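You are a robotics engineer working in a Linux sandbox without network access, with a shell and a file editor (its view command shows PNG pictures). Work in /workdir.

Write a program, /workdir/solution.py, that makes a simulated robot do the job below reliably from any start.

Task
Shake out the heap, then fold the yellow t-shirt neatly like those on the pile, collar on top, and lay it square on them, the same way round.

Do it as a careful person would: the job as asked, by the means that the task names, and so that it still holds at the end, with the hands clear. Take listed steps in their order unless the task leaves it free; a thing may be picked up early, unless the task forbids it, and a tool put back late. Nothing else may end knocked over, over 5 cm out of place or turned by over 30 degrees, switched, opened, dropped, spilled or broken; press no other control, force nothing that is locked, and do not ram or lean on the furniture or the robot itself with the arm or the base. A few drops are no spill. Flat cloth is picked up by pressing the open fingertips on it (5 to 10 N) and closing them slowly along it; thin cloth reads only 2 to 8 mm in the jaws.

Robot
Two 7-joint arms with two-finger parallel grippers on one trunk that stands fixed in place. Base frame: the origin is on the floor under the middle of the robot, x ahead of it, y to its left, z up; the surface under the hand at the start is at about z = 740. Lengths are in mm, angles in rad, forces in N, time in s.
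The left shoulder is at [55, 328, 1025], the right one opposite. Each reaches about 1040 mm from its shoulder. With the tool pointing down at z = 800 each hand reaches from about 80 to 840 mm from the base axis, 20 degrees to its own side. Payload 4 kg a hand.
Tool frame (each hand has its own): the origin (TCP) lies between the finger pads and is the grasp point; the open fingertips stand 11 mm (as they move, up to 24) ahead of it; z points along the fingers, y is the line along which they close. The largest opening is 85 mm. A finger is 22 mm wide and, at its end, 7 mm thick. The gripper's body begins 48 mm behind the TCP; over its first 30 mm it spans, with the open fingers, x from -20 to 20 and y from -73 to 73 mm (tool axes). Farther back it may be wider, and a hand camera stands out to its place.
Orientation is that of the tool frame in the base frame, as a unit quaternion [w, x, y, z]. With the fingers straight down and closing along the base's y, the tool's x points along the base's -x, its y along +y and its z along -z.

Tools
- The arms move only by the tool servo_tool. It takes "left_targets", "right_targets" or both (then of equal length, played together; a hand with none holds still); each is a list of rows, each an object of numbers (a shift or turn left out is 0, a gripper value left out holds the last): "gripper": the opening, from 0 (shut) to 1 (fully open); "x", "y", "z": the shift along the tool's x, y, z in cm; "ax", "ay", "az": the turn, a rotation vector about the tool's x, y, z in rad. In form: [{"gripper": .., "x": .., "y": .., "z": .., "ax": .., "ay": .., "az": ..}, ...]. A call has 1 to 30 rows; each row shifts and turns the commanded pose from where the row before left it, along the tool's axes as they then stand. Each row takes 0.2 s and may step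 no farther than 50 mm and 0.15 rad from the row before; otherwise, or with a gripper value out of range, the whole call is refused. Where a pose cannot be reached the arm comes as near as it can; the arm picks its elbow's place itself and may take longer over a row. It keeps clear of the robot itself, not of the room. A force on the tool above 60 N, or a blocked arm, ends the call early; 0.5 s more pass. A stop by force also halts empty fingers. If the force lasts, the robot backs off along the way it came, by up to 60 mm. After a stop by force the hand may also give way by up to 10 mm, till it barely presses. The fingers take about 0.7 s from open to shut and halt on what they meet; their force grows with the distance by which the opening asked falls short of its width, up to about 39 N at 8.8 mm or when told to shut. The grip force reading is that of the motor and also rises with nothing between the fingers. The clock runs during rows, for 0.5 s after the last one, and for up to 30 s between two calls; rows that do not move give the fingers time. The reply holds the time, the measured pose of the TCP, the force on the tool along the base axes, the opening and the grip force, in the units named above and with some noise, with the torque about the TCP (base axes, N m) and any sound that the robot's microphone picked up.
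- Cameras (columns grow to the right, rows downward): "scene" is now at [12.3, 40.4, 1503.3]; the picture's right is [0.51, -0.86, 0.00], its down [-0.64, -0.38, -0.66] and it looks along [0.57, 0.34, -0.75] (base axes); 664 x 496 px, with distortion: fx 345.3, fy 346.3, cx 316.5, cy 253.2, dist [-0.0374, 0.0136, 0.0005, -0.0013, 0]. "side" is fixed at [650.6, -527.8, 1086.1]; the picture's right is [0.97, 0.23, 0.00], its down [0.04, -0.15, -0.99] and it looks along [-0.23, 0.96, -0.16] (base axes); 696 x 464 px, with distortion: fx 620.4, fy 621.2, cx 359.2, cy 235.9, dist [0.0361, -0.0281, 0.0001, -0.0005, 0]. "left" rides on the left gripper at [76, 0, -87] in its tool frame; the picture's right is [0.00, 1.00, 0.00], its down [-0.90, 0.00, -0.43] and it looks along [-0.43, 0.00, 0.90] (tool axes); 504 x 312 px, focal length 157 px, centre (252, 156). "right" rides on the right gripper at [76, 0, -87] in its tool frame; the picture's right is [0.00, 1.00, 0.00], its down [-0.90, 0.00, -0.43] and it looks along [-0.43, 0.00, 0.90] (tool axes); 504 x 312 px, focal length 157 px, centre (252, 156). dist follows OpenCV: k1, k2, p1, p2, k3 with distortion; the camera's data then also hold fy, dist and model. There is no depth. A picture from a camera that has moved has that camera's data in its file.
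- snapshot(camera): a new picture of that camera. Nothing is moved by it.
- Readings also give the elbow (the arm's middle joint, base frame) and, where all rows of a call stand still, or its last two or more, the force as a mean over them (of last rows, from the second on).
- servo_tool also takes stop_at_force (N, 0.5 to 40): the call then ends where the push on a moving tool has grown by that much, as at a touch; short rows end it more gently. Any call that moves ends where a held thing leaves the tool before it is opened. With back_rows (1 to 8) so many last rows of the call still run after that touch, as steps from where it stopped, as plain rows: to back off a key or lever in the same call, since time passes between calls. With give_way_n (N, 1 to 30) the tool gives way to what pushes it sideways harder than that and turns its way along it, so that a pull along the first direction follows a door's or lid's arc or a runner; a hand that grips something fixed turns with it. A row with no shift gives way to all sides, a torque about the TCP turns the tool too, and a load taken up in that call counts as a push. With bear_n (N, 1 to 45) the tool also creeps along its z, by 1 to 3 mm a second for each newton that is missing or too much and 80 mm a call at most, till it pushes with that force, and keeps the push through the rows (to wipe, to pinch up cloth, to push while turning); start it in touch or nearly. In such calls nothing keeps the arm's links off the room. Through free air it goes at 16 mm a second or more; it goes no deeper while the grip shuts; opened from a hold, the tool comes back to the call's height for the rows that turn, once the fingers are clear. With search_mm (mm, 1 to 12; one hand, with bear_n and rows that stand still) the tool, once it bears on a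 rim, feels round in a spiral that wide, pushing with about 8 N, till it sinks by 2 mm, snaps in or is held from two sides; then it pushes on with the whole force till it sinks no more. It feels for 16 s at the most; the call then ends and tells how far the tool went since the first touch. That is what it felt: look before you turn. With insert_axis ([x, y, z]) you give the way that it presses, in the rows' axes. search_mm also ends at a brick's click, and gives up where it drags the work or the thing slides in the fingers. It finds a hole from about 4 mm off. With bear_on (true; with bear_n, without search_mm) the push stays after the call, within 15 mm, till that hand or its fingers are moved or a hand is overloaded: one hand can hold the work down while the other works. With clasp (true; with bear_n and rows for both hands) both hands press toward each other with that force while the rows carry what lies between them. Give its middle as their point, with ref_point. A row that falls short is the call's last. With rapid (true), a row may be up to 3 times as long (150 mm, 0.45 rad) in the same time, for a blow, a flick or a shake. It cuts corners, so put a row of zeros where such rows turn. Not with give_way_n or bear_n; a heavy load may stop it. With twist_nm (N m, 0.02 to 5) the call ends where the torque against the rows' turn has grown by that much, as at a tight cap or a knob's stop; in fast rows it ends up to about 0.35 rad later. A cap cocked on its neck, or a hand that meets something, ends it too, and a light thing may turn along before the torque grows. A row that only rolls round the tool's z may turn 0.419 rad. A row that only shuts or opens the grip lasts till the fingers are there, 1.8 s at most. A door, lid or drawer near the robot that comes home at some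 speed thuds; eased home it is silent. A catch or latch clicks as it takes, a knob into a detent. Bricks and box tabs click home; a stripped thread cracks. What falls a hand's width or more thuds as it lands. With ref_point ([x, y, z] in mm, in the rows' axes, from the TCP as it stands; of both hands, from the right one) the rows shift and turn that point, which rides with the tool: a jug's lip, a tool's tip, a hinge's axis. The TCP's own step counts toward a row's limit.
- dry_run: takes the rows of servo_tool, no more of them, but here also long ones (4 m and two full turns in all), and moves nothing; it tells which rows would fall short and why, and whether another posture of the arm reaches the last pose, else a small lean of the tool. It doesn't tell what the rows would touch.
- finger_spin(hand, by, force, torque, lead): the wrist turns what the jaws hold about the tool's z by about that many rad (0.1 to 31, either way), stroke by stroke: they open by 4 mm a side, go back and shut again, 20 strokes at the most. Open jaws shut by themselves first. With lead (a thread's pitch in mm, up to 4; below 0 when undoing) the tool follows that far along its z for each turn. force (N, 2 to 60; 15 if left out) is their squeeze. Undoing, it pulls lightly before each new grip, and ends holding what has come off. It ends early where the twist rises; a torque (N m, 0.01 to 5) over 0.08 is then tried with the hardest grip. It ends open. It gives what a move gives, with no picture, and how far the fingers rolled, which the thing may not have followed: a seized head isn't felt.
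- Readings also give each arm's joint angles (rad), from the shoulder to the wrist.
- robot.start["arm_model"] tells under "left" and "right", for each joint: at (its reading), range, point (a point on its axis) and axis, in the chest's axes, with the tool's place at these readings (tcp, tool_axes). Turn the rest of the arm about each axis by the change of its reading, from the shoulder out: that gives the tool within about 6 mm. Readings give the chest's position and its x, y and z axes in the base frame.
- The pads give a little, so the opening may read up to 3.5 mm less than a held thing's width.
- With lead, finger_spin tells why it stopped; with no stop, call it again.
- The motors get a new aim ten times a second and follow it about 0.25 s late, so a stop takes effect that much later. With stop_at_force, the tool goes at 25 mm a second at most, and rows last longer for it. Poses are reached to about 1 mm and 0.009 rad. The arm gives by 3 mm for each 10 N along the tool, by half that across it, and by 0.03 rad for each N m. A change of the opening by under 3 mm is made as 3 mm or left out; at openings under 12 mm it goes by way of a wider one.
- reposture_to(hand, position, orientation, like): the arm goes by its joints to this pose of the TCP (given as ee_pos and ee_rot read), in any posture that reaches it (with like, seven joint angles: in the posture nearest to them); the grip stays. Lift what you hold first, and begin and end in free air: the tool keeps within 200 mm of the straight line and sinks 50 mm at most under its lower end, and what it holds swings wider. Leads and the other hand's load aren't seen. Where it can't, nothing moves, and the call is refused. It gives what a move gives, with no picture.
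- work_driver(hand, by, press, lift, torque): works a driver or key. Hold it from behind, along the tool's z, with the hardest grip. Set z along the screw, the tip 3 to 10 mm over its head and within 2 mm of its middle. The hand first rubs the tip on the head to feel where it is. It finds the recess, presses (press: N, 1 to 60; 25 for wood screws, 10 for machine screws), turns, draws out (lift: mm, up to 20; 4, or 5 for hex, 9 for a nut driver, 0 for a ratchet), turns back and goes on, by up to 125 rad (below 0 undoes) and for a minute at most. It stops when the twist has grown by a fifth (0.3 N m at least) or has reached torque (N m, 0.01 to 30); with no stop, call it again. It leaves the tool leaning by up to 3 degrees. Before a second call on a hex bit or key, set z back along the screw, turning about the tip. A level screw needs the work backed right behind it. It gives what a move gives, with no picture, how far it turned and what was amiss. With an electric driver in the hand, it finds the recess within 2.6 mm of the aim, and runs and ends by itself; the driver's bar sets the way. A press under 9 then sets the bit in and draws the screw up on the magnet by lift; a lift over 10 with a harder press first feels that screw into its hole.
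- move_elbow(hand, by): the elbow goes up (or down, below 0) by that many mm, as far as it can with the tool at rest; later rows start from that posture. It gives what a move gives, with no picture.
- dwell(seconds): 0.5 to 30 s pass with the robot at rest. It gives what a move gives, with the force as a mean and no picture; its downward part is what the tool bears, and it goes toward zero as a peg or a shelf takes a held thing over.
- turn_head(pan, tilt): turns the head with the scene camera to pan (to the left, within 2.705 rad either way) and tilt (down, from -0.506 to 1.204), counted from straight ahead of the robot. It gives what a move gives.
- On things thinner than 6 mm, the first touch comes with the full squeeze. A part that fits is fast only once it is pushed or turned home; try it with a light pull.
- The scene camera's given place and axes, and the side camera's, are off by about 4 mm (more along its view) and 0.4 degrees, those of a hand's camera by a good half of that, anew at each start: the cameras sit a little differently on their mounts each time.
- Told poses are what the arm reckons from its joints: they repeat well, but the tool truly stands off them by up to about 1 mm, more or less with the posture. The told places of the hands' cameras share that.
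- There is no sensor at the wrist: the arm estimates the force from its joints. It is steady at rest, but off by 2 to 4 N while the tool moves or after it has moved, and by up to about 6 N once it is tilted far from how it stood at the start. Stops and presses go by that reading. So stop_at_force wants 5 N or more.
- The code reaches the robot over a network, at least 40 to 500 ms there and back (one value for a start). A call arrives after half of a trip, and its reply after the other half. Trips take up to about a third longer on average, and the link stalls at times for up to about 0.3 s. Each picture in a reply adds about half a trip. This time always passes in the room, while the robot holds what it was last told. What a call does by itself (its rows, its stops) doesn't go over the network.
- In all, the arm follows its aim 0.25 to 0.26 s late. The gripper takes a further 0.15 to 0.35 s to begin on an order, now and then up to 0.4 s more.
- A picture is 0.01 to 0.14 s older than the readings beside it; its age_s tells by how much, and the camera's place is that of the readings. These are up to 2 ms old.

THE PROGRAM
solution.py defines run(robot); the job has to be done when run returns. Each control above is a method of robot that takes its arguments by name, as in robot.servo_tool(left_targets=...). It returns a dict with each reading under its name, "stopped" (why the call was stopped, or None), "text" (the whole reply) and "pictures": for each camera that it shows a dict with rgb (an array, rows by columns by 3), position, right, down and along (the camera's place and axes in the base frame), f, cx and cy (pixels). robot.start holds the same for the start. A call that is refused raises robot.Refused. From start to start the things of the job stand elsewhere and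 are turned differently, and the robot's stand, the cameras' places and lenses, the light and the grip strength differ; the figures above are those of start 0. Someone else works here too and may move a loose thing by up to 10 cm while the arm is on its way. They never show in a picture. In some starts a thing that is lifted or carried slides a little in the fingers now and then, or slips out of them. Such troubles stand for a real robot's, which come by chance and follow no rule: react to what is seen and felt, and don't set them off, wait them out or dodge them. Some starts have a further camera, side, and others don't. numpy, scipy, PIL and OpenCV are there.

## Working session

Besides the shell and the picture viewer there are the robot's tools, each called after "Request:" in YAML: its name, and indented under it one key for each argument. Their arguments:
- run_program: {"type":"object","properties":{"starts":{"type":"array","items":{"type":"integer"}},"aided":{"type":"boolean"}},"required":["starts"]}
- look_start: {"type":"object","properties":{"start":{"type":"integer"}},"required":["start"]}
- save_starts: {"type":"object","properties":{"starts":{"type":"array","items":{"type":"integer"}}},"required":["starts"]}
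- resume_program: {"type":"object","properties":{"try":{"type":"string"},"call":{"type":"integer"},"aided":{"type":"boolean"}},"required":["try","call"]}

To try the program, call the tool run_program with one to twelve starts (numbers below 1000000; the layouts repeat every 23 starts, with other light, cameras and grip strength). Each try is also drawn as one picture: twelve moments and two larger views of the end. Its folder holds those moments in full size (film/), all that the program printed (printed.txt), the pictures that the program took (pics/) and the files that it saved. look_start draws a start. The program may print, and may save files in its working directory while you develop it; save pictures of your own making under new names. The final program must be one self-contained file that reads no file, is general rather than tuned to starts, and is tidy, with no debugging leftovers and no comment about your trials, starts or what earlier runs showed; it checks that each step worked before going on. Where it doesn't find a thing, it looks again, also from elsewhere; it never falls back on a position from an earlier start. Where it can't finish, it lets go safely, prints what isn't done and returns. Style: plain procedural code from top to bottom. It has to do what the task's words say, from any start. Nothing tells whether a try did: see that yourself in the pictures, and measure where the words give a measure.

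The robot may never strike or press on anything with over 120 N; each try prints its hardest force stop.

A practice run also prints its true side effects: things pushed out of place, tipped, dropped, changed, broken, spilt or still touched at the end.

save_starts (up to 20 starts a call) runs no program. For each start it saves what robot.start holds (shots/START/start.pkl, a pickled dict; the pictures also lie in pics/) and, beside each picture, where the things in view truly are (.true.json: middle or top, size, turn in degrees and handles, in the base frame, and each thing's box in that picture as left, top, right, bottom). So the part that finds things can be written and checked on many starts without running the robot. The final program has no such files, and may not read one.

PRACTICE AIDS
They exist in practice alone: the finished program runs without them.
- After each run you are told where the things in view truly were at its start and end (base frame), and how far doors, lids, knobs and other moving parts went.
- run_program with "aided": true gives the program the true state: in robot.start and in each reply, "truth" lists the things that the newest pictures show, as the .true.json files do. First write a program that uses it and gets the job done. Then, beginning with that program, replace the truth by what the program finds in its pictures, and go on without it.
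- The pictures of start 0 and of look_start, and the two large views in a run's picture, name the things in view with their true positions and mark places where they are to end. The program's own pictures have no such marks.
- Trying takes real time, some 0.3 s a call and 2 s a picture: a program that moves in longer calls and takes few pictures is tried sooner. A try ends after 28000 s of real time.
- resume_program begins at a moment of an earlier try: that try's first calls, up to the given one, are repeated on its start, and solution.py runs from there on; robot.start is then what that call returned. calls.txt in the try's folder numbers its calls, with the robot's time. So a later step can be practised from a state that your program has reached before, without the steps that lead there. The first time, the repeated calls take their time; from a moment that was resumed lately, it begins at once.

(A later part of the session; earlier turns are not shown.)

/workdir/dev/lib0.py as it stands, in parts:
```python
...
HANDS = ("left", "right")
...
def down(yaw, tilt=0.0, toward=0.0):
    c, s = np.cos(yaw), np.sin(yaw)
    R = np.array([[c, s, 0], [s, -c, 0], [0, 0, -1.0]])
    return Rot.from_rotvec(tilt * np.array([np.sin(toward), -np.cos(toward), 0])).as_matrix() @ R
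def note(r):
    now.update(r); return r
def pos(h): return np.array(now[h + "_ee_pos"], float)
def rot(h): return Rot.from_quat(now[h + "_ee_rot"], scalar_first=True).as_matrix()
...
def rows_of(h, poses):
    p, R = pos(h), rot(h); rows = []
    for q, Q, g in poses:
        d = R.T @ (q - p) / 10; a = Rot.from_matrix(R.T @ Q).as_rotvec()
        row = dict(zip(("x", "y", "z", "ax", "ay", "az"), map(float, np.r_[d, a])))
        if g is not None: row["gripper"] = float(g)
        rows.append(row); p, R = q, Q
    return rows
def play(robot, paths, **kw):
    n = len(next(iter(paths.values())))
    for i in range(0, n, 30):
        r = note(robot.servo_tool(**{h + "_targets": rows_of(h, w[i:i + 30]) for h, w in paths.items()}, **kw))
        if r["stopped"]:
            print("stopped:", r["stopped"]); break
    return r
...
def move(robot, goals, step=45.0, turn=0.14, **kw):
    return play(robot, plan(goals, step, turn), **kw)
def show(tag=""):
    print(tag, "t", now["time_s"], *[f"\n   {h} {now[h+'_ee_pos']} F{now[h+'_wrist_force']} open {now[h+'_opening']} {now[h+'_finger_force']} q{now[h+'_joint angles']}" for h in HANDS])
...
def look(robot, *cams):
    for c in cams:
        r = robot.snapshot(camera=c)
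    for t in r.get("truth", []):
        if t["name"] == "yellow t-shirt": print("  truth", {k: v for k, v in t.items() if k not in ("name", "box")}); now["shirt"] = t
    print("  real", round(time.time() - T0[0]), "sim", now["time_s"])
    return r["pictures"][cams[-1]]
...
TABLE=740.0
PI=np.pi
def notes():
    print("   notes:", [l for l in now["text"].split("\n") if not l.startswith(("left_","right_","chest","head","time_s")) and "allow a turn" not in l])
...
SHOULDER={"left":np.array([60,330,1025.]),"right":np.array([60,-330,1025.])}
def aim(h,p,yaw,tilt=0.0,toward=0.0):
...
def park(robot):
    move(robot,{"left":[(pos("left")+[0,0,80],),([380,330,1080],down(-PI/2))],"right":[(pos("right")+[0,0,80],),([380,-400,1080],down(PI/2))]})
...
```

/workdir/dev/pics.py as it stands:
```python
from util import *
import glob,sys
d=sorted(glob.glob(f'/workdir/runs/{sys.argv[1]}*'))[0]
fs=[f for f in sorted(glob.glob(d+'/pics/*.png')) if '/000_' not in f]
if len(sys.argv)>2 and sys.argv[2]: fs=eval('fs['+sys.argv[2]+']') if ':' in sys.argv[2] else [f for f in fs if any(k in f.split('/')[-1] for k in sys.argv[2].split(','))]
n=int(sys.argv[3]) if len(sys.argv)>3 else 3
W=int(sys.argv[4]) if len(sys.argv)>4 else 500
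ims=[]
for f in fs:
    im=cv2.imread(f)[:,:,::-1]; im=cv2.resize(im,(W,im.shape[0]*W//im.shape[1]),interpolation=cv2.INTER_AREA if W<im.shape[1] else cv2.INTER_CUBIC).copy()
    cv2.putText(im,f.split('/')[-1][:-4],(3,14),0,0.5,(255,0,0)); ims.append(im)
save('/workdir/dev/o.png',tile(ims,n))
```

View /workdir/dev/o2.png

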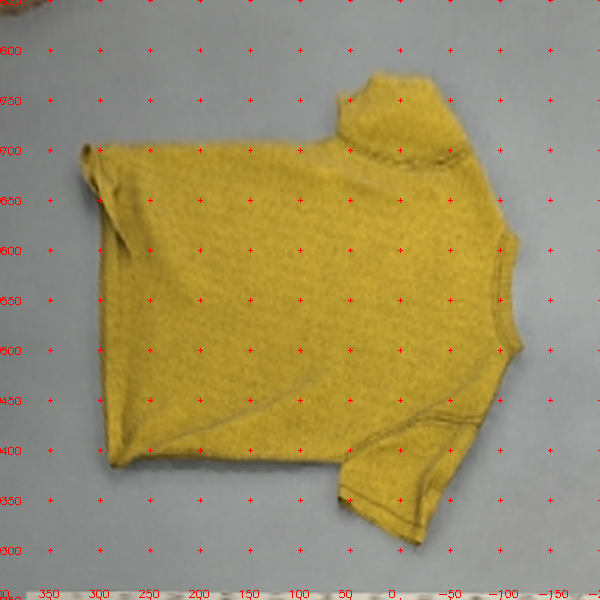

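```bash
cd /workdir; cat >> dev/lib0.py <<'E'
def drop(R,w):
    ext=24-56.7+np.sqrt(57**2-(w/2-6)**2)
    return ext*abs(R[2,2])+(w/2+7)*abs(R[2,1])+11*abs(R[2,0])
def pinch2(robot,spots,width=40.0,z=TABLE+1):
    g=width/85
    move(robot,{h:[([*p,z+drop(R,width)+d],R,g) for d in (50,12,4,0)] for h,(p,R) in spots.items()}); show("down")
    play(robot,{h:[(np.array([*p,z+drop(R,width*k)+0.1*i]),R,g*k) for i,k in enumerate((0.8,0.6,0.4,0,0,0))] for h,(p,R) in spots.items()}); show("pinch2"); notes()
E
cat dev/lib0.py > solution.py; cat >> solution.py <<'E'
def run(robot):
    note(robot.start)
    o=np.array([547,300.]); v=np.array([0.012,-1]); u=np.array([1,0.012])
    for s,pts in ((1,{"left":(150,30),"right":(210,315)}),(-1,{"left":(145,30),"right":(230,310)})):
        toward=0 if s>0 else PI
        yaw={"left":-PI/2,"right":PI/2}
        spots={}
        for h,(a,b) in pts.items():
            p=o+s*a*u+b*v; spots[h]=(p,aim(h,[*p,780],yaw[h]))
        pinch2(robot,spots)
        goals={}
        for h,(a,b) in pts.items():
            r=a-85-4; goals[h]=[]
            for t in np.linspace(0,PI,11)[1:]:
                p=o+s*(85+r*np.cos(t))*u+b*v; tip=np.array([*p,TABLE+4+10*t/PI+0.85*r*np.sin(t)])
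                R=aim(h,tip+[0,0,24],yaw[h],0.7*max(0,t/PI*1.5-0.5),toward)
                goals[h].append((tip-22*R[:,2],R))
        move(robot,{h:g[:5] for h,g in goals.items()}); show("mid"); notes()
        look(robot,"side")
        move(robot,{h:g[5:] for h,g in goals.items()}); show("end"); notes()
        look(robot,"side")
        move(robot,{h:[(pos(h)+[0,0,5],None,0.25),(None,),(pos(h)-s*np.r_[u,0]*30+[0,0,8],),(pos(h)-s*np.r_[u,0]*40+[0,0,80],)] for h in HANDS})
        look(robot,"side")
    park(robot); show()
    look(robot,"side","scene")
E
```

```text
(no output)
```

Request:
resume_program:
  try: "008_start0"
  call: 53
  aided: true

```text
start 0: the program ran to its end; ended at 143 s after 19 calls; force stops 0; side effects: none; picture: runs/009_start0/film.png
truly, at the start (base frame, mm): yellow t-shirt middle [628.0, 331.0, 772.0], its own corners (two of the hem, then the upper outer ends) [[628.0, 410.0, 741.0], [632.0, 337.0, 741.0], [527.0, 286.0, 741.0], [708.0, 382.0, 741.0]], the middle of its top edge [601.0, 248.0, 745.0], 20% lying open
truly, at the end (base frame, mm): yellow t-shirt middle [544.0, 93.0, 749.0], its own corners (two of the hem, then the upper outer ends) [[536.0, 301.0, 749.0], [550.0, 314.0, 760.0], [531.0, -6.0, 763.0], [610.0, -17.0, 760.0]], the middle of its top edge [554.0, -108.0, 742.0], 46% lying open; yellow filament spool middle [930.0, 401.0, 830.0], turned -105.0 degrees; black filament spool middle [930.0, 405.0, 770.0], turned -65.0 degrees
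74] 
   right [321.0, -12.5, 765.0] F[0.3, 0.0, 2.6] open 40.5 0.0 q[1.271, 0.737, 0.571, 1.99, -0.681, 0.616, 1.332]
pinch2 t 132.7 
   left [402.3, 267.9, 766.2] F[-0.1, -0.1, 6.7] open 2.9 38.6 q[-0.182, 0.675, -0.494, 2.169, 0.728, 0.463, 0.679] 
   right [321.9, -12.3, 766.4] F[1.7, -0.2, 5.0] open 2.9 5.2 q[1.269, 0.73, 0.569, 1.997, -0.686, 0.604, 1.332]
   notes: []
mid t 134.5 
   left [466.3, 269.7, 816.9] F[1.9, -0.8, 2.0] open 2.9 38.8 q[-0.297, 0.78, -0.675, 1.744, 0.492, 0.99, 0.986] 
   right [468.3, -10.6, 888.0] F[0.5, -0.2, -0.9] open 2.9 4.5 q[0.946, 0.805, 0.658, 1.316, -0.532, 1.36, 1.33]
   notes: []
  truth {'centre': [523.0, 92.0, 758.0], 'corners': [[440.0, 319.0, 746.0], [440.0, -85.0, 756.0], [609.0, -117.0, 742.0], [614.0, 326.0, 744.0]], 'top_z': 878.0, 'own_corners': [[458.0, 304.0, 798.0], [544.0, 311.0, 756.0], [528.0, -7.0, 765.0], [464.0, -22.0, 864.0]], 'lies_open': 0.53, 'neck': [554.0, -108.0, 742.0]}
  real 262 sim 134.5
end t 136.8 
   left [532.2, 269.3, 770.0] F[2.1, 1.1, 3.2] open 2.9 38.4 q[-0.094, 1.319, -0.581, 0.808, 0.393, 1.808, 1.239] 
   right [614.2, -13.4, 773.7] F[0.8, 0.3, 0.0] open 2.9 5.2 q[0.475, 1.326, 0.482, 0.501, -0.737, 1.681, 1.407]
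   notes: []
  truth {'centre': [544.0, 93.0, 749.0], 'corners': [[463.0, 320.0, 743.0], [500.0, -120.0, 742.0], [609.0, -117.0, 743.0], [614.0, 326.0, 744.0]], 'top_z': 773.0, 'own_corners': [[514.0, 297.0, 754.0], [544.0, 311.0, 756.0], [536.0, -6.0, 762.0], [606.0, -19.0, 750.0]], 'lies_open': 0.46, 'neck': [554.0, -108.0, 742.0]}
  real 275 sim 136.8
  truth {'centre': [544.0, 93.0, 749.0], 'corners': [[463.0, 320.0, 742.0], [484.0, -104.0, 747.0], [609.0, -117.0, 742.0], [615.0, 326.0, 753.0]], 'top_z': 775.0, 'own_corners': [[536.0, 301.0, 749.0], [575.0, 302.0, 772.0], [531.0, -6.0, 763.0], [610.0, -17.0, 760.0]], 'lies_open': 0.46, 'neck': [554.0, -108.0, 742.0]}
  real 284 sim 138.7
 t 142.4 
   left [562.9, 269.2, 859.0] F[1.6, 1.0, 1.7] open 21.7 0.1 q[0.014, 1.257, -0.319, 0.541, 0.182, 2.058, 1.374] 
   right [636.0, -13.4, 831.2] F[-0.1, -1.9, -0.6] open 20.7 0.0 q[0.375, 1.424, 0.627, 0.031, -0.937, 1.944, 1.201]
  truth {'centre': [544.0, 93.0, 749.0], 'corners': [[463.0, 320.0, 742.0], [484.0, -104.0, 747.0], [609.0, -117.0, 742.0], [616.0, 326.0, 753.0]], 'top_z': 775.0, 'own_corners': [[536.0, 301.0, 749.0], [550.0, 314.0, 760.0], [531.0, -6.0, 763.0], [610.0, -17.0, 760.0]], 'lies_open': 0.46, 'neck': [554.0, -108.0, 742.0]}
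  real 298 sim 142.4
```

```bash
cd /workdir/dev; cut -c1-150 ../runs/009_start0/printed.txt | head -24; tail -1 ../runs/009_start0/calls.txt; python3 pics.py 009
```

```text
down t 112.2 
   left [698.0, 270.3, 765.0] F[3.2, -0.1, 3.9] open 39.1 0.0 q[-0.103, 1.115, -0.478, 1.019, 0.478, 1.103, 1.218] 
   right [760.6, -11.4, 770.1] F[0.6, 0.1, 3.3] open 40.1 0.3 q[0.548, 1.292, 0.548, 0.55, -0.572, 1.178, 1.316]
pinch2 t 115.0 
   left [697.0, 272.0, 766.0] F[2.0, 0.1, 4.4] open 2.5 38.7 q[-0.101, 1.119, -0.478, 1.007, 0.478, 1.121, 1.23] 
   right [759.9, -11.7, 768.0] F[-0.5, -0.8, 3.4] open 1.5 38.9 q[0.548, 1.292, 0.545, 0.555, -0.572, 1.173, 1.323]
   notes: []
mid t 116.8 
   left [628.2, 271.2, 821.1] F[3.2, -0.3, 2.0] open 2.5 39.0 q[-0.206, 0.82, -0.55, 1.545, 0.628, 0.771, 0.97] 
   right [631.9, -14.6, 870.2] F[0.2, 0.3, -0.5] open 1.5 39.0 q[0.819, 0.908, 0.6, 1.133, -0.436, 1.07, 1.297]
   notes: []
  truth {'centre': [542.0, 90.0, 756.0], 'corners': [[400.0, 311.0, 743.0], [314.0, -18.0, 750.0], [661.0, -89.0, 754.0], [644.0, 322.0, 743.0]], 'top
  real 172 sim 116.8
end t 119.5 
   left [558.6, 269.3, 772.0] F[1.8, -0.1, 1.7] open 2.5 39.4 q[0.744, 0.932, 0.768, 2.354, 0.457, -0.764, 0.677] 
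   right [501.1, -14.7, 771.9] F[-0.8, -0.5, -0.5] open 1.1 38.8 q[1.372, 0.929, 0.665, 2.054, -0.555, -0.145, 1.094]
   notes: []
  truth {'centre': [523.0, 90.0, 746.0], 'corners': [[400.0, 311.0, 743.0], [314.0, -18.0, 750.0], [621.0, -118.0, 742.0], [632.0, 322.0, 745.0]], 'to
  real 200 sim 119.5
  truth {'centre': [523.0, 90.0, 746.0], 'corners': [[400.0, 311.0, 743.0], [314.0, -18.0, 750.0], [621.0, -118.0, 742.0], [632.0, 322.0, 743.0]], 'to
  real 212 sim 121.5
down t 124.9 
   left [402.7, 267.9, 764.3] F[0.9, -0.2, 6.8] open 40.5 0.6 q[-0.176, 0.679, -0.487, 2.171, 0.737, 0.456, 0.674] 
   right [321.0, -12.5, 765.0] F[0.3, 0.0, 2.6] open 40.5 0.0 q[1.271, 0.737, 0.571, 1.99, -0.681, 0.616, 1.332]
72 142.7 s snapshot
```

View /workdir/dev/o.png

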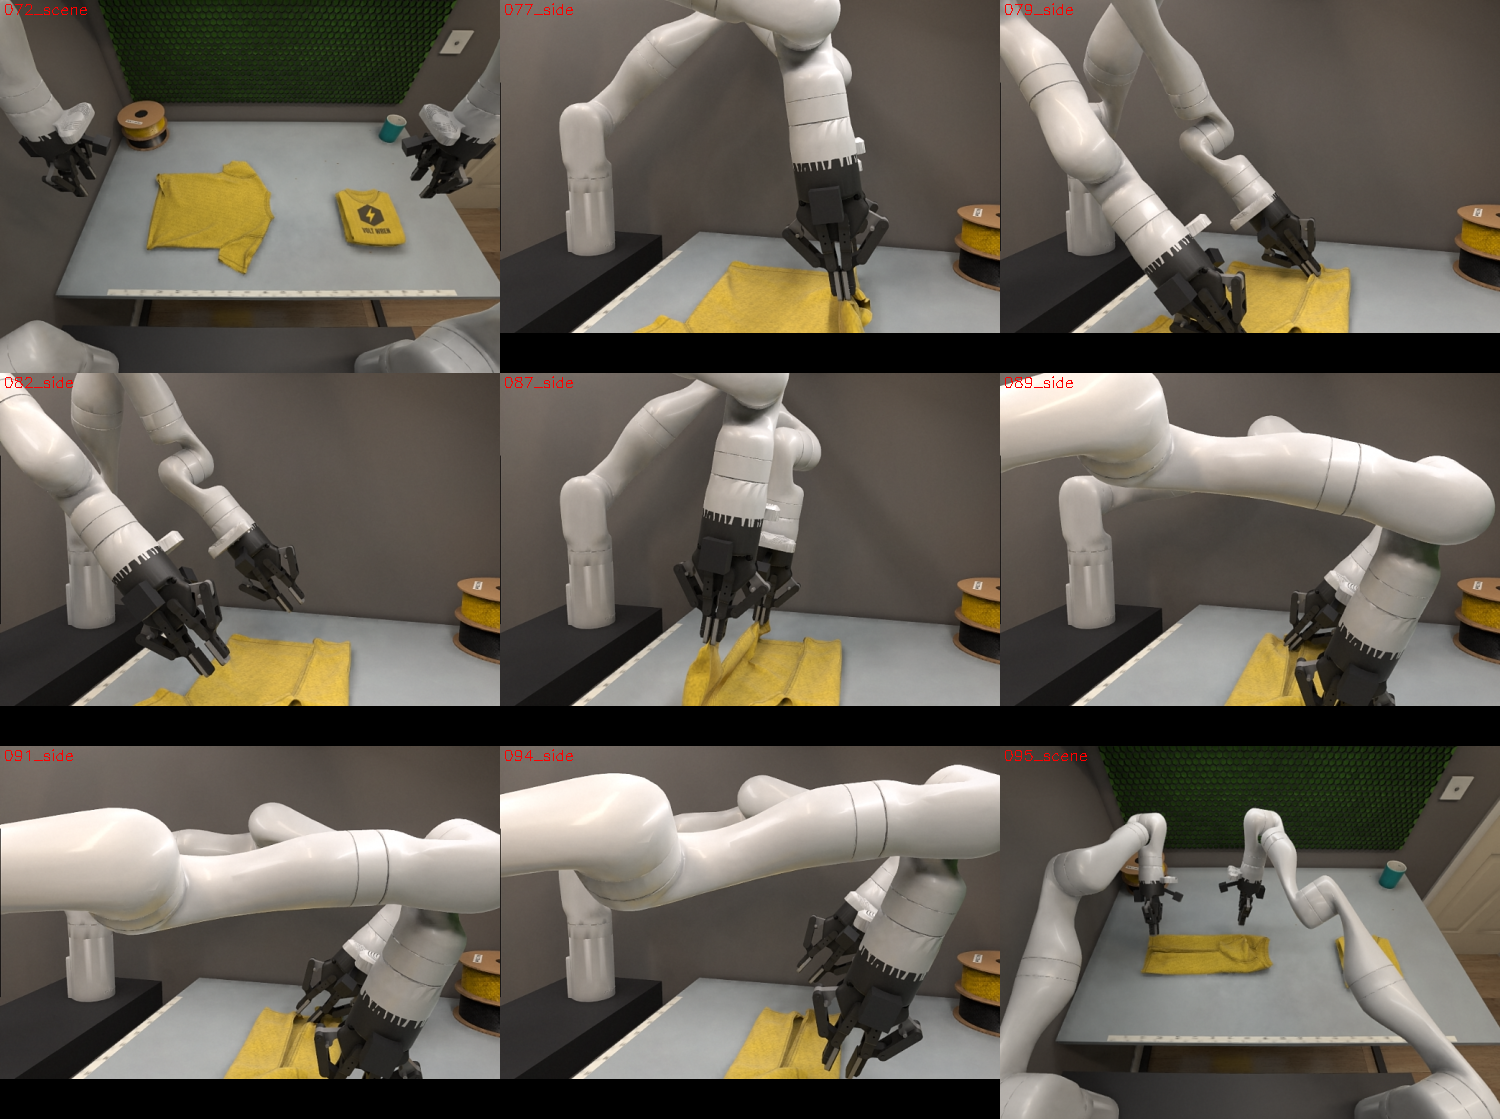

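```bash
cd /workdir; cat >> dev/lib0.py <<'E'
TIP=24.0
def tip(h): return pos(h)+TIP*rot(h)[:,2]
def reaches(h,p,R):
    w=p-SHOULDER[h]-334*R[:,2]; r=np.linalg.norm(w)
    if r>715: return False
    a=np.arctan2(np.hypot(w[0],w[1]),w[2])+np.arccos(np.clip((314**2+r*r-421**2)/(2*314*r),-1,1))
    return np.r_[np.sin(a)*w[:2]/np.hypot(w[0],w[1]),np.cos(a)]@R[:,2]>np.cos(1.9)
def leaned(h,p,R):
    p=np.asarray(p,float)
    if reaches(h,p,R): return R
    d=p-SHOULDER[h]; a=np.cross(R[:,2],d/np.linalg.norm(d)); a=a/np.linalg.norm(a)*np.arccos(R[:,2]@d/np.linalg.norm(d))
    lo,hi=0,1
    for _ in range(9):
        m=(lo+hi)/2
        if reaches(h,p,Rot.from_rotvec(a*m).as_matrix()@R): hi=m
        else: lo=m
    return Rot.from_rotvec(a*hi).as_matrix()@R
def go(robot,goals,step=45.0,turn=0.14,**kw):
    cur={h:(tip(h),rot(h)) for h in goals}; paths={h:[] for h in goals}
    for k in range(len(next(iter(goals.values())))):
        n=1
        while True:
            leg={}; worst=0
            for h in goals:
                q,Q,g=(list(goals[h][k])+[None,None])[:3]; p,R=cur[h]
                q=p if q is None else np.array(q,float); Q=leaned(h,q,R if Q is None else Q)
                a=Rot.from_matrix(R.T@Q).as_rotvec(); leg[h]=[]; lp,lR=p-TIP*R[:,2],R
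                for i in range(1,n+1):
                    x=p+(q-p)*i/n; X=leaned(h,x,R@Rot.from_rotvec(a*i/n).as_matrix()); x=x-TIP*X[:,2]
                    worst=max(worst,np.linalg.norm(x-lp)/step,Rot.from_matrix(lR.T@X).magnitude()/turn); lp,lR=x,X
                    leg[h].append((x,X,g))
            if worst<=1: break
            n=max(n+1,int(n*min(worst,4)))
        for h in goals:
            paths[h]+=leg[h]; x,X,_=leg[h][-1]; cur[h]=(x+TIP*X[:,2],X)
    r=play(robot,paths,**kw)
    if "reach" in r["text"]: notes()
    return r
def pair2(pts,w,splay=0.0):
    out={"left":[],"right":[]}
    for x,y,z,a,*t in pts:
        for h,s in (("left",1),("right",-1)):
            p=np.array([x-s*w*np.sin(a),y+s*w*np.cos(a),z])
            R=Rot.from_rotvec((t or [0])[0]*np.array([np.sin(a),-np.cos(a),0])).as_matrix()@down(a+s*PI/2,splay,a-s*PI/2)
            out[h].append((p,R))
    return out
def park(robot):
    go(robot,{"left":[(tip("left")+[0,0,80],),([380,330,1060],down(-0.3))],"right":[(tip("right")+[0,0,80],),([380,-400,1060],down(0.3))]})
E
cat dev/lib0.py > solution.py; cat >> solution.py <<'E'
def run(robot):
    note(robot.start)
    move(robot,{"left":[([520,280,900],down(-1.2))],"right":[([500,-50,900],down(1.2))]})
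    park(robot); show()
    look(robot,"left","scene")
    a=PI/2; S=0.2
    go(robot,{"left":[([420,300,900],down(PI/2))],"right":[([620,100,900],down(0))]}); show()
    def pr(pts,w):
        o=pair2(pts,w,S)
        o["left"]=[(p,R@np.diag([-1.,-1,1])) for p,R in o["left"]]
        return o
    for name,g in (("both out",pair2([(540,300,800,a)],55,S)),("left in",pr([(540,300,800,a)],55))):
        r=robot.dry_run(**{h+"_targets":rows_of(h,[(p-24*leaned(h,p,R)[:,2],leaned(h,p,R),0.4) for p,R in g[h]]) for h in HANDS}); print(name,r["text"])
    a=-PI/2
    go(robot,{"left":[([420,330,950],down(0)),([650,330,900],down(0))],"right":[([450,-100,950],down(-1)),([430,100,900],down(-1.7))]}); show()
    for name,g in (("both out",pair2([(540,300,800,a)],55,S)),):
        r=robot.dry_run(**{h+"_targets":rows_of(h,[(p-24*leaned(h,p,R)[:,2],leaned(h,p,R),0.4) for p,R in g[h]]) for h in HANDS}); print(name,r["text"])
    go(robot,{"right":[([430,0,900],down(0)),(None,down(PI/2)),([430,150,900],down(PI))]}); show()
    for w,s in ((55,0),(55,0.1),(55,0.2),(65,0),(65,0.1)):
        g=pair2([(540,100,800,a)],w,s)
        r=robot.dry_run(**{h+"_targets":rows_of(h,[(p-24*leaned(h,p,R)[:,2],leaned(h,p,R),0.4) for p,R in g[h]]) for h in HANDS}); print(w,s,r["text"])
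    g=pair2([(540,303,750,a)],55,S)
    pinch2(robot,{h:(g[h][0][0][:2],leaned(h,*g[h][0])) for h in HANDS},z=742)
    look(robot,"left","right")
    pts=[(540,100+180*np.cos(t),745+15*t/PI+150*np.sin(t),a,-0.6*max(0,t/PI*1.5-0.5)) for t in np.linspace(0,PI,11)[1:]]
    go(robot,pair2(pts[:5],55,S)); show(); look(robot,"side")
    go(robot,pair2(pts[5:],55,S)); show()
    go(robot,{h:[(tip(h)+[0,0,5],None,0.25),(None,),(tip(h)+[0,-30,12],),(tip(h)+[0,-40,80],)] for h in HANDS})
    go(robot,{"left":[([600,250,950],)],"right":[([400,-250,950],down(PI/2))]})
    park(robot); show()
    look(robot,"side","scene")
E
```

```text
(no output)
```

Request:
resume_program:
  try: "009_start0"
  call: 72
  aided: true

```text
start 0: the program ran to its end; ended at 192 s after 28 calls; force stops 0; side effects: none; picture: runs/010_start0/film.png
truly, at the start (base frame, mm): yellow t-shirt middle [628.0, 331.0, 772.0], its own corners (two of the hem, then the upper outer ends) [[628.0, 410.0, 741.0], [632.0, 337.0, 741.0], [527.0, 286.0, 741.0], [708.0, 382.0, 741.0]], the middle of its top edge [601.0, 248.0, 745.0], 20% lying open
truly, at the end (base frame, mm): yellow t-shirt middle [545.0, 5.0, 754.0], its own corners (two of the hem, then the upper outer ends) [[528.0, -109.0, 742.0], [559.0, -124.0, 746.0], [531.0, 6.0, 761.0], [610.0, -5.0, 756.0]], the middle of its top edge [554.0, -95.0, 742.0], 25% lying open; folded yellow t-shirt middle [501.0, -443.0, 771.0], turned -91.0 degrees; folded yellow t-shirt middle [511.0, -441.0, 750.0], turned -94.0 degrees
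right [429.8, 150.5, 923.3] F[0.3, 0.5, -0.4] open 20.7 0.1 q[1.166, 0.843, 0.581, 1.052, -0.433, 1.356, 2.477]
55 0 every row is in reach
55 0.1 every row is in reach
55 0.2 every row is in reach
65 0 every row is in reach
65 0.1 every row is in reach
down t 168.7 
   left [595.6, 302.2, 767.3] F[2.0, -2.0, 6.1] open 39.5 0.2 q[-0.031, 0.983, -0.148, 1.244, 0.117, 1.122, -0.122] 
   right [484.7, 303.1, 768.6] F[-0.2, 0.2, 2.5] open 40.1 0.1 q[1.159, 1.339, 0.595, 0.449, -0.422, 1.267, 2.203]
pinch2 t 176.3 
   left [595.7, 302.7, 769.3] F[0.2, -2.3, 7.3] open 6.8 16.8 q[-0.03, 0.979, -0.147, 1.246, 0.119, 1.126, -0.12] 
   right [485.4, 303.2, 770.1] F[-0.4, 0.6, 3.8] open 3.6 38.6 q[1.159, 1.328, 0.59, 0.468, -0.424, 1.25, 2.21]
   notes: []
  truth {'centre': [544.0, 107.0, 749.0], 'corners': [[469.0, 321.0, 753.0], [484.0, -91.0, 747.0], [608.0, -104.0, 743.0], [616.0, 312.0, 741.0]], 'top_z': 775.0, 'own_corners': [[535.0, 307.0, 753.0], [558.0, 323.0, 757.0], [531.0, 9.0, 763.0], [609.0, -1.0, 760.0]], 'lies_open': 0.45, 'neck': [554.0, -95.0, 742.0]}
  real 201 sim 176.3
 t 179.2 
   left [600.0, 96.2, 923.1] F[-0.5, 1.1, 2.3] open 6.5 15.2 q[0.387, 0.993, -0.154, 0.691, 0.168, 1.71, -0.506] 
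   right [478.4, 96.3, 923.2] F[2.3, 0.4, -0.9] open 3.6 37.9 q[1.169, 0.661, 0.599, 1.452, -0.421, 0.895, 2.632]
  truth {'centre': [544.0, 59.0, 782.0], 'corners': [[461.0, 143.0, 762.0], [484.0, -91.0, 747.0], [608.0, -104.0, 743.0], [627.0, 137.0, 757.0]], 'top_z': 920.0, 'own_corners': [[529.0, 95.0, 910.0], [561.0, 117.0, 913.0], [531.0, 9.0, 763.0], [610.0, -2.0, 760.0]], 'lies_open': 0.26, 'neck': [554.0, -95.0, 742.0]}
  real 216 sim 179.2
 t 183.0 
   left [591.3, -86.8, 782.6] F[0.6, -0.6, 3.4] open 6.5 15.6 q[0.794, 1.295, -0.017, 0.483, 0.316, 1.515, -0.834] 
   right [480.7, -92.9, 777.5] F[1.4, -0.2, 0.4] open 3.6 38.6 q[-0.333, 0.929, -0.74, 2.117, -0.019, -0.04, 3.018]
 t 191.6 
   left [379.6, 329.7, 1084.1] F[0.5, -0.9, 3.3] open 21.3 0.0 q[-0.047, 0.019, -0.044, 1.717, 0.002, 1.398, 0.304] 
   right [380.2, -401.2, 1083.9] F[0.7, 0.1, -0.5] open 21.7 0.0 q[-0.379, 0.049, -0.164, 1.688, 0.005, 1.407, 0.508]
  truth {'centre': [545.0, 5.0, 754.0], 'corners': [[463.0, -119.0, 762.0], [616.0, -129.0, 748.0], [627.0, 94.0, 751.0], [465.0, 99.0, 758.0]], 'top_z': 780.0, 'own_corners': [[528.0, -109.0, 742.0], [559.0, -124.0, 746.0], [531.0, 6.0, 761.0], [610.0, -5.0, 756.0]], 'lies_open': 0.25, 'neck': [554.0, -95.0, 742.0]}
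  real 250 sim 191.6
```

```bash
cd /workdir/dev; cut -c1-400 ../runs/010_start0/printed.txt | head -32; tail -1 ../runs/010_start0/calls.txt; python3 pics.py 010
```

```text
 t 148.3 
   left [380.1, 328.8, 1084.3] F[2.3, 0.3, 1.2] open 21.7 0.0 q[-0.115, 0.024, -0.126, 1.71, 0.01, 1.401, 0.279] 
   right [382.2, -399.5, 1085.1] F[0.0, 1.2, -1.2] open 20.7 0.0 q[1.136, 0.225, 1.651, 1.712, -0.225, 1.456, 0.845]
  truth {'centre': [544.0, 93.0, 749.0], 'corners': [[463.0, 320.0, 742.0], [484.0, -104.0, 747.0], [609.0, -117.0, 742.0], [616.0, 326.0, 753.0]], 'top_z': 775.0, 'own_corners': [[536.0, 301.0, 749.0], [550.0, 314.0, 760.0], [531.0, -6.0, 763.0], [610.0, -17.0, 760.0]], 'lies_open': 0.46, 'neck': [554.0, -108.0, 742.0]}
  real 153 sim 148.3
 t 152.8 
   left [420.2, 299.4, 924.5] F[1.9, 0.8, 2.9] open 21.7 0.1 q[0.098, 0.279, 0.021, 1.962, -0.007, 0.904, -1.639] 
   right [617.8, 98.6, 922.1] F[0.4, 0.9, 0.2] open 20.7 0.0 q[0.881, 1.161, 1.148, 0.525, -1.019, 1.66, -0.396]
both out every row is in reach
left in every row is in reach
 t 157.2 
   left [649.4, 330.0, 923.4] F[1.5, 0.2, 1.4] open 21.7 0.0 q[-0.08, 0.775, -0.166, 1.107, 0.122, 1.274, -0.077] 
   right [429.4, 99.8, 924.4] F[0.9, -0.4, 0.5] open 20.7 0.1 q[1.442, 1.122, 1.553, 1.253, -1.129, 1.691, -1.864]
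both out right hand would fall short: row 1 (row 1: joint 7 at its end (1 is at the shoulder); short by 81.0 mm and 0.524 rad; another posture of the arm reaches the last pose)
 t 166.0 
   left [649.0, 330.3, 923.9] F[1.8, 0.8, 3.0] open 21.7 0.0 q[-0.08, 0.771, -0.166, 1.115, 0.122, 1.265, -0.077] 
   right [429.8, 150.5, 923.3] F[0.3, 0.5, -0.4] open 20.7 0.1 q[1.166, 0.843, 0.581, 1.052, -0.433, 1.356, 2.477]
55 0 every row is in reach
55 0.1 every row is in reach
55 0.2 every row is in reach
65 0 every row is in reach
65 0.1 every row is in reach
down t 168.7 
   left [595.6, 302.2, 767.3] F[2.0, -2.0, 6.1] open 39.5 0.2 q[-0.031, 0.983, -0.148, 1.244, 0.117, 1.122, -0.122] 
   right [484.7, 303.1, 768.6] F[-0.2, 0.2, 2.5] open 40.1 0.1 q[1.159, 1.339, 0.595, 0.449, -0.422, 1.267, 2.203]
pinch2 t 176.3 
   left [595.7, 302.7, 769.3] F[0.2, -2.3, 7.3] open 6.8 16.8 q[-0.03, 0.979, -0.147, 1.246, 0.119, 1.126, -0.12] 
   right [485.4, 303.2, 770.1] F[-0.4, 0.6, 3.8] open 3.6 38.6 q[1.159, 1.328, 0.59, 0.468, -0.424, 1.25, 2.21]
   notes: []
  truth {'centre': [544.0, 107.0, 749.0], 'corners': [[469.0, 321.0, 753.0], [484.0, -91.0, 747.0], [608.0, -104.0, 743.0], [616.0, 312.0, 741.0]], 'top_z': 775.0, 'own_corners': [[535.0, 307.0, 753.0], [558.0, 323.0, 757.0], [531.0, 9.0, 763.0], [609.0, -1.0, 760.0]], 'lies_open': 0.45, 'neck': [554.0, -95.0, 742.0]}
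  real 201 sim 176.3
 t 179.2 
100 191.8 s snapshot
```

View /workdir/dev/o.png

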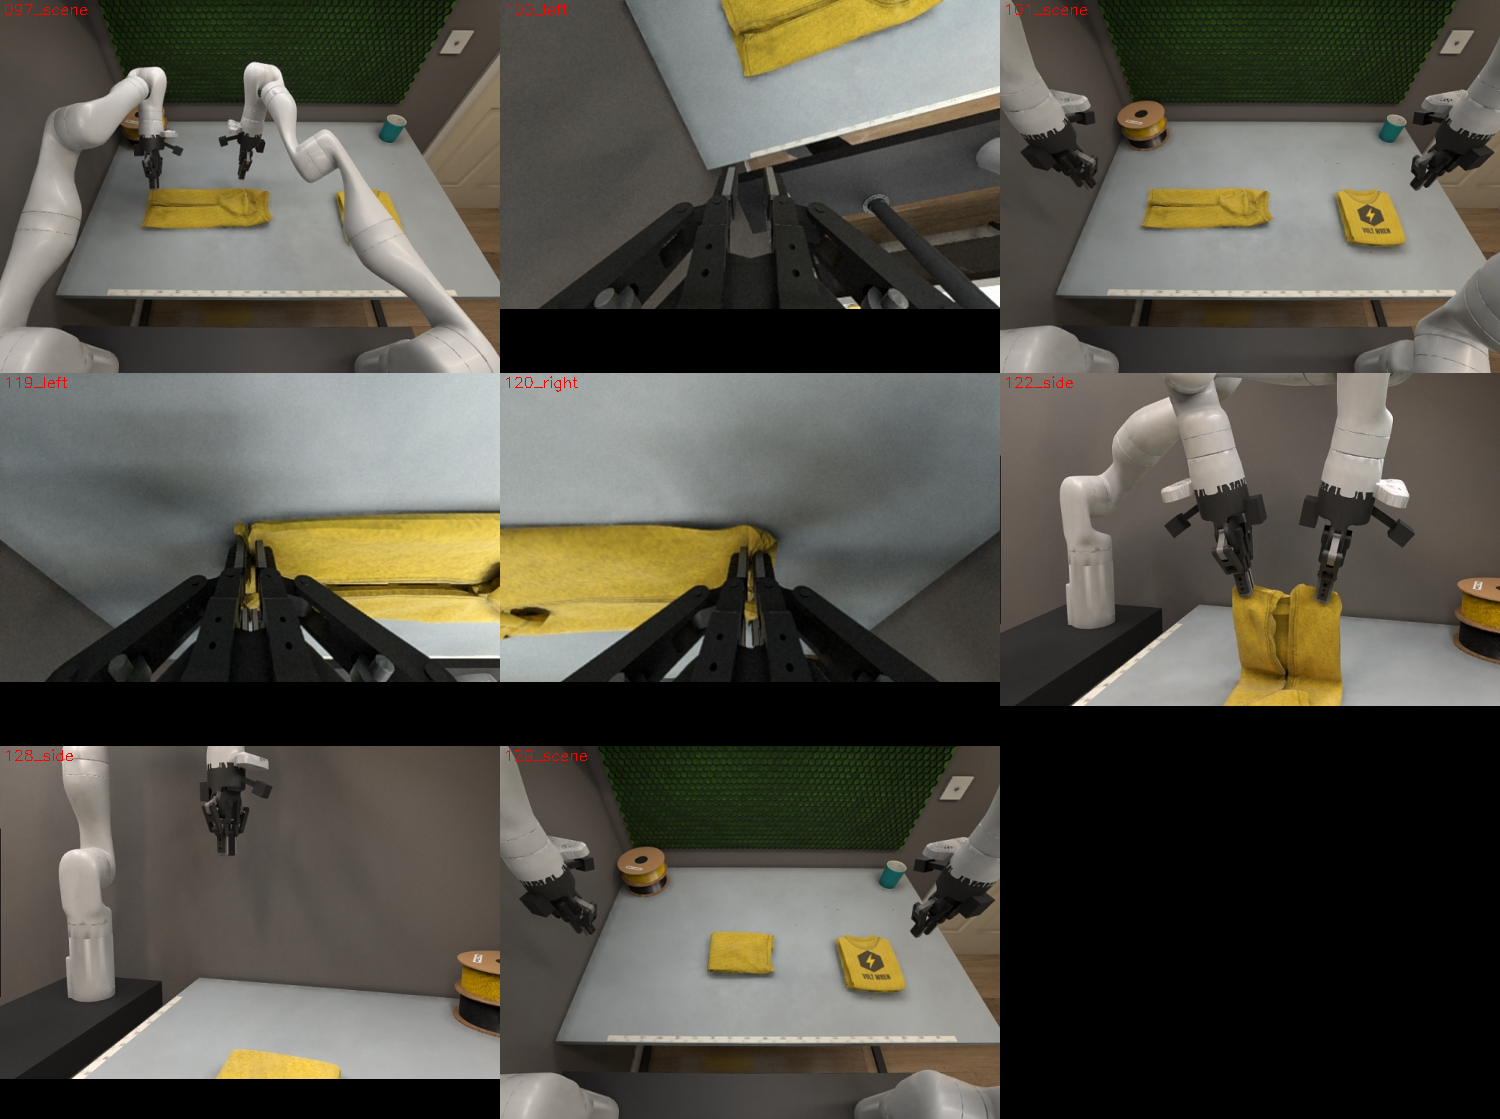

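```bash
cd /workdir; cat dev/lib0.py > solution.py; cat >> solution.py <<'E'
def run(robot):
    note(robot.start)
    print([t for t in robot.start["truth"] if "folded" in t["name"]])
    a=PI/2; S=0.2
    def pr(pts,w=55):
        o=pair2(pts,w,S)
        o["left"]=[(p,R@np.diag([-1.,-1,1])) for p,R in o["left"]]
        return o
    go(robot,pr([(545,90,850,a)],70)); show()
    g=pr([(545,88,750,a)])
    pinch2(robot,{h:(g[h][0][0][:2],leaned(h,*g[h][0])) for h in HANDS},z=743,width=55)
    look(robot,"left","right")
    go(robot,pr([(545,70,830,a),(545,0,940,a),(545,-60,1030,a)])); show()
    look(robot,"side","left","right")
    go(robot,pr([(560,-250,1030,a/2),(615,-443,1020,0)])); show()
    look(robot,"scene")
    go(robot,pr([(410+195*np.cos(t),-443,790+190*np.sin(t),0,0.7*(t/(PI/2)-1)*0) for t in []]+[(615,-443,985,0),(570,-443,965,0),(510,-443,925,0,0.1),(460,-443,870,0,0.3),(430,-443,820,0,0.45),(420,-443,795,0,0.5)])); show()
    look(robot,"left","right","scene")
    go(robot,{h:[(tip(h)+[0,0,5],None,0.3),(None,),(tip(h)+[-35,0,12],),(tip(h)+[-45,0,80],)] for h in HANDS})
    park(robot); show()
    go(robot,{"right":[([500,-443,950],down(0.0,0.4,0),1)],"left":[([500,-150,850],down(PI/2,1.0,-PI/2)@np.diag([-1.,-1,1]),1)]})
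    look(robot,"right","left","scene")
E
```

```text
(no output)
```

Request:
resume_program:
  try: "010_start0"
  call: 100
  aided: true

```text
start 0: the program ran to its end; ended at 225 s after 21 calls; force stops 0; side effects: none; picture: runs/011_start0/film.png
truly, at the start (base frame, mm): yellow t-shirt middle [628.0, 331.0, 772.0], its own corners (two of the hem, then the upper outer ends) [[628.0, 410.0, 741.0], [632.0, 337.0, 741.0], [527.0, 286.0, 741.0], [708.0, 382.0, 741.0]], the middle of its top edge [601.0, 248.0, 745.0], 20% lying open
truly, at the end (base frame, mm): yellow t-shirt middle [481.0, -440.0, 799.0], its own corners (two of the hem, then the upper outer ends) [[565.0, -410.0, 785.0], [591.0, -481.0, 786.0], [502.0, -426.0, 806.0], [505.0, -504.0, 795.0]], the middle of its top edge [597.0, -442.0, 783.0], 24% lying open; folded yellow t-shirt middle [501.0, -443.0, 771.0], turned -91.0 degrees; folded yellow t-shirt middle [511.0, -441.0, 750.0], turned -94.0 degrees
], [529.0, 22.0, 761.0], [608.0, 15.0, 754.0]], 'lies_open': 0.23, 'neck': [551.0, -77.0, 742.0]}
  real 257 sim 203.9
 t 206.4 
   left [486.2, -58.6, 1045.9] F[3.5, -1.2, 1.9] open 6.5 32.8 q[0.75, 0.571, -0.124, 1.1, 0.222, 1.365, -0.883] 
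   right [601.3, -61.8, 1046.2] F[-1.9, 0.4, -0.2] open 6.5 17.3 q[0.365, 0.871, -0.197, 0.529, 0.059, 1.826, -0.487]
  truth {'centre': [543.0, -64.0, 947.0], 'corners': [[463.0, -108.0, 847.0], [617.0, -114.0, 836.0], [627.0, -54.0, 1007.0], [470.0, -48.0, 963.0]], 'top_z': 1044.0, 'own_corners': [[511.0, -77.0, 838.0], [579.0, -75.0, 823.0], [529.0, -65.0, 938.0], [608.0, -71.0, 926.0]], 'lies_open': 0.08, 'neck': [546.0, -45.0, 833.0]}
  real 310 sim 206.4
 t 210.1 
   left [604.5, -376.2, 1037.0] F[1.7, -4.2, 0.1] open 6.1 31.7 q[0.782, 1.066, -0.443, 0.469, 0.325, 0.864, 0.576] 
   right [616.0, -501.7, 1045.7] F[0.7, 5.1, -0.4] open 6.5 16.7 q[-0.379, 0.752, 0.061, 0.764, -0.23, 1.702, -1.162]
  truth {'centre': [613.0, -444.0, 945.0], 'corners': [[563.0, -513.0, 834.0], [623.0, -525.0, 1004.0], [643.0, -373.0, 884.0], [582.0, -385.0, 840.0]], 'top_z': 1046.0, 'own_corners': [[600.0, -426.0, 837.0], [599.0, -480.0, 821.0], [611.0, -427.0, 931.0], [607.0, -507.0, 922.0]], 'lies_open': 0.08, 'neck': [642.0, -445.0, 830.0]}
  real 358 sim 210.1
 t 213.1 
   left [411.0, -383.6, 819.6] F[1.7, -2.7, 4.6] open 6.1 31.4 q[1.225, 1.169, -0.12, 0.747, 0.635, 0.944, 0.063] 
   right [407.5, -504.0, 817.1] F[-1.1, 3.7, 1.1] open 6.5 16.1 q[-1.374, 0.681, -0.707, 2.285, -0.616, 0.134, -0.086]
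  truth {'centre': [484.0, -440.0, 798.0], 'corners': [[417.0, -357.0, 795.0], [416.0, -525.0, 799.0], [614.0, -493.0, 792.0], [585.0, -363.0, 792.0]], 'top_z': 826.0, 'own_corners': [[564.0, -410.0, 785.0], [591.0, -481.0, 786.0], [503.0, -426.0, 806.0], [504.0, -504.0, 795.0]], 'lies_open': 0.22, 'neck': [599.0, -441.0, 783.0]}
  real 422 sim 213.1
 t 220.3 
   left [378.7, 329.0, 1082.2] F[0.5, -0.5, 1.7] open 25.3 0.0 q[0.3, 0.01, 0.311, 1.733, -0.009, 1.396, 0.314] 
   right [380.7, -400.4, 1085.0] F[-0.7, -0.3, -0.4] open 25.3 0.1 q[-1.201, 0.14, -1.108, 1.665, 0.129, 1.417, 0.379]
  truth {'centre': [481.0, -440.0, 799.0], 'corners': [[394.0, -365.0, 802.0], [398.0, -518.0, 812.0], [612.0, -494.0, 792.0], [585.0, -364.0, 792.0]], 'top_z': 827.0, 'own_corners': [[565.0, -410.0, 785.0], [591.0, -481.0, 786.0], [502.0, -426.0, 806.0], [505.0, -504.0, 795.0]], 'lies_open': 0.24, 'neck': [597.0, -442.0, 783.0]}
  real 461 sim 224.2
```

```bash
cd /workdir/dev; cut -c1-600 ../runs/011_start0/printed.txt | head -12; tail -1 ../runs/011_start0/calls.txt; python3 pics.py 011 1:
```

```text
[{'name': 'folded yellow t-shirt', 'centre': [501.0, -443.0, 771.0], 'size': [189.0, 229.0, 21.0], 'yaw': -91.0, 'tilt': 0, 'foot_top_z': [761.0, 782.0]}, {'name': 'folded yellow t-shirt', 'centre': [511.0, -441.0, 750.0], 'size': [189.0, 229.0, 21.0], 'yaw': -94.0, 'tilt': 0, 'foot_top_z': [738.0, 762.0]}]
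 t 195.2 
   left [469.1, 89.4, 872.3] F[-0.8, 1.0, 2.9] open 21.3 0.0 q[0.534, 0.497, -0.091, 1.848, 0.255, 0.654, -0.799] 
   right [614.1, 89.5, 872.1] F[-0.8, 0.7, -0.4] open 21.7 0.0 q[0.552, 1.157, -0.211, 0.478, 0.077, 1.522, -0.649]
down t 196.8 
   left [491.0, 87.4, 768.6] F[-0.6, 0.9, 7.1] open 55.7 0.9 q[0.576, 0.721, -0.003, 1.881, 0.309, 0.377, -0.86] 
   right [600.5, 88.5, 769.8] F[-0.1, -0.6, 6.6] open 56.0 1.4 q[0.565, 1.292, -0.195, 0.503, 0.075, 1.44, -0.646]
pinch2 t 203.9 
   left [491.8, 85.8, 772.6] F[2.4, -2.8, 10.9] open 6.8 34.8 q[0.571, 0.716, -0.012, 1.873, 0.305, 0.396, -0.853] 
   right [600.6, 88.8, 772.3] F[0.3, 0.7, 9.7] open 7.2 19.7 q[0.56, 1.292, -0.199, 0.496, 0.068, 1.447, -0.642]
   notes: []
  truth {'centre': [545.0, 21.0, 752.0], 'corners': [[465.0, -95.0, 770.0], [614.0, -105.0, 759.0], [627.0, 93.0, 746.0], [469.0, 90.0, 762.0]], 'top_z': 775.0, 'own_corners': [[523.0, -90.0, 744.0], [560.0, -102.0, 747.0], [529.0, 22.0, 761.0], [608.0, 15.0, 754.0]], 'lies_open': 0.23, 'neck': [551.0, -77.0, 742.0]}
121 224.5 s snapshot
```

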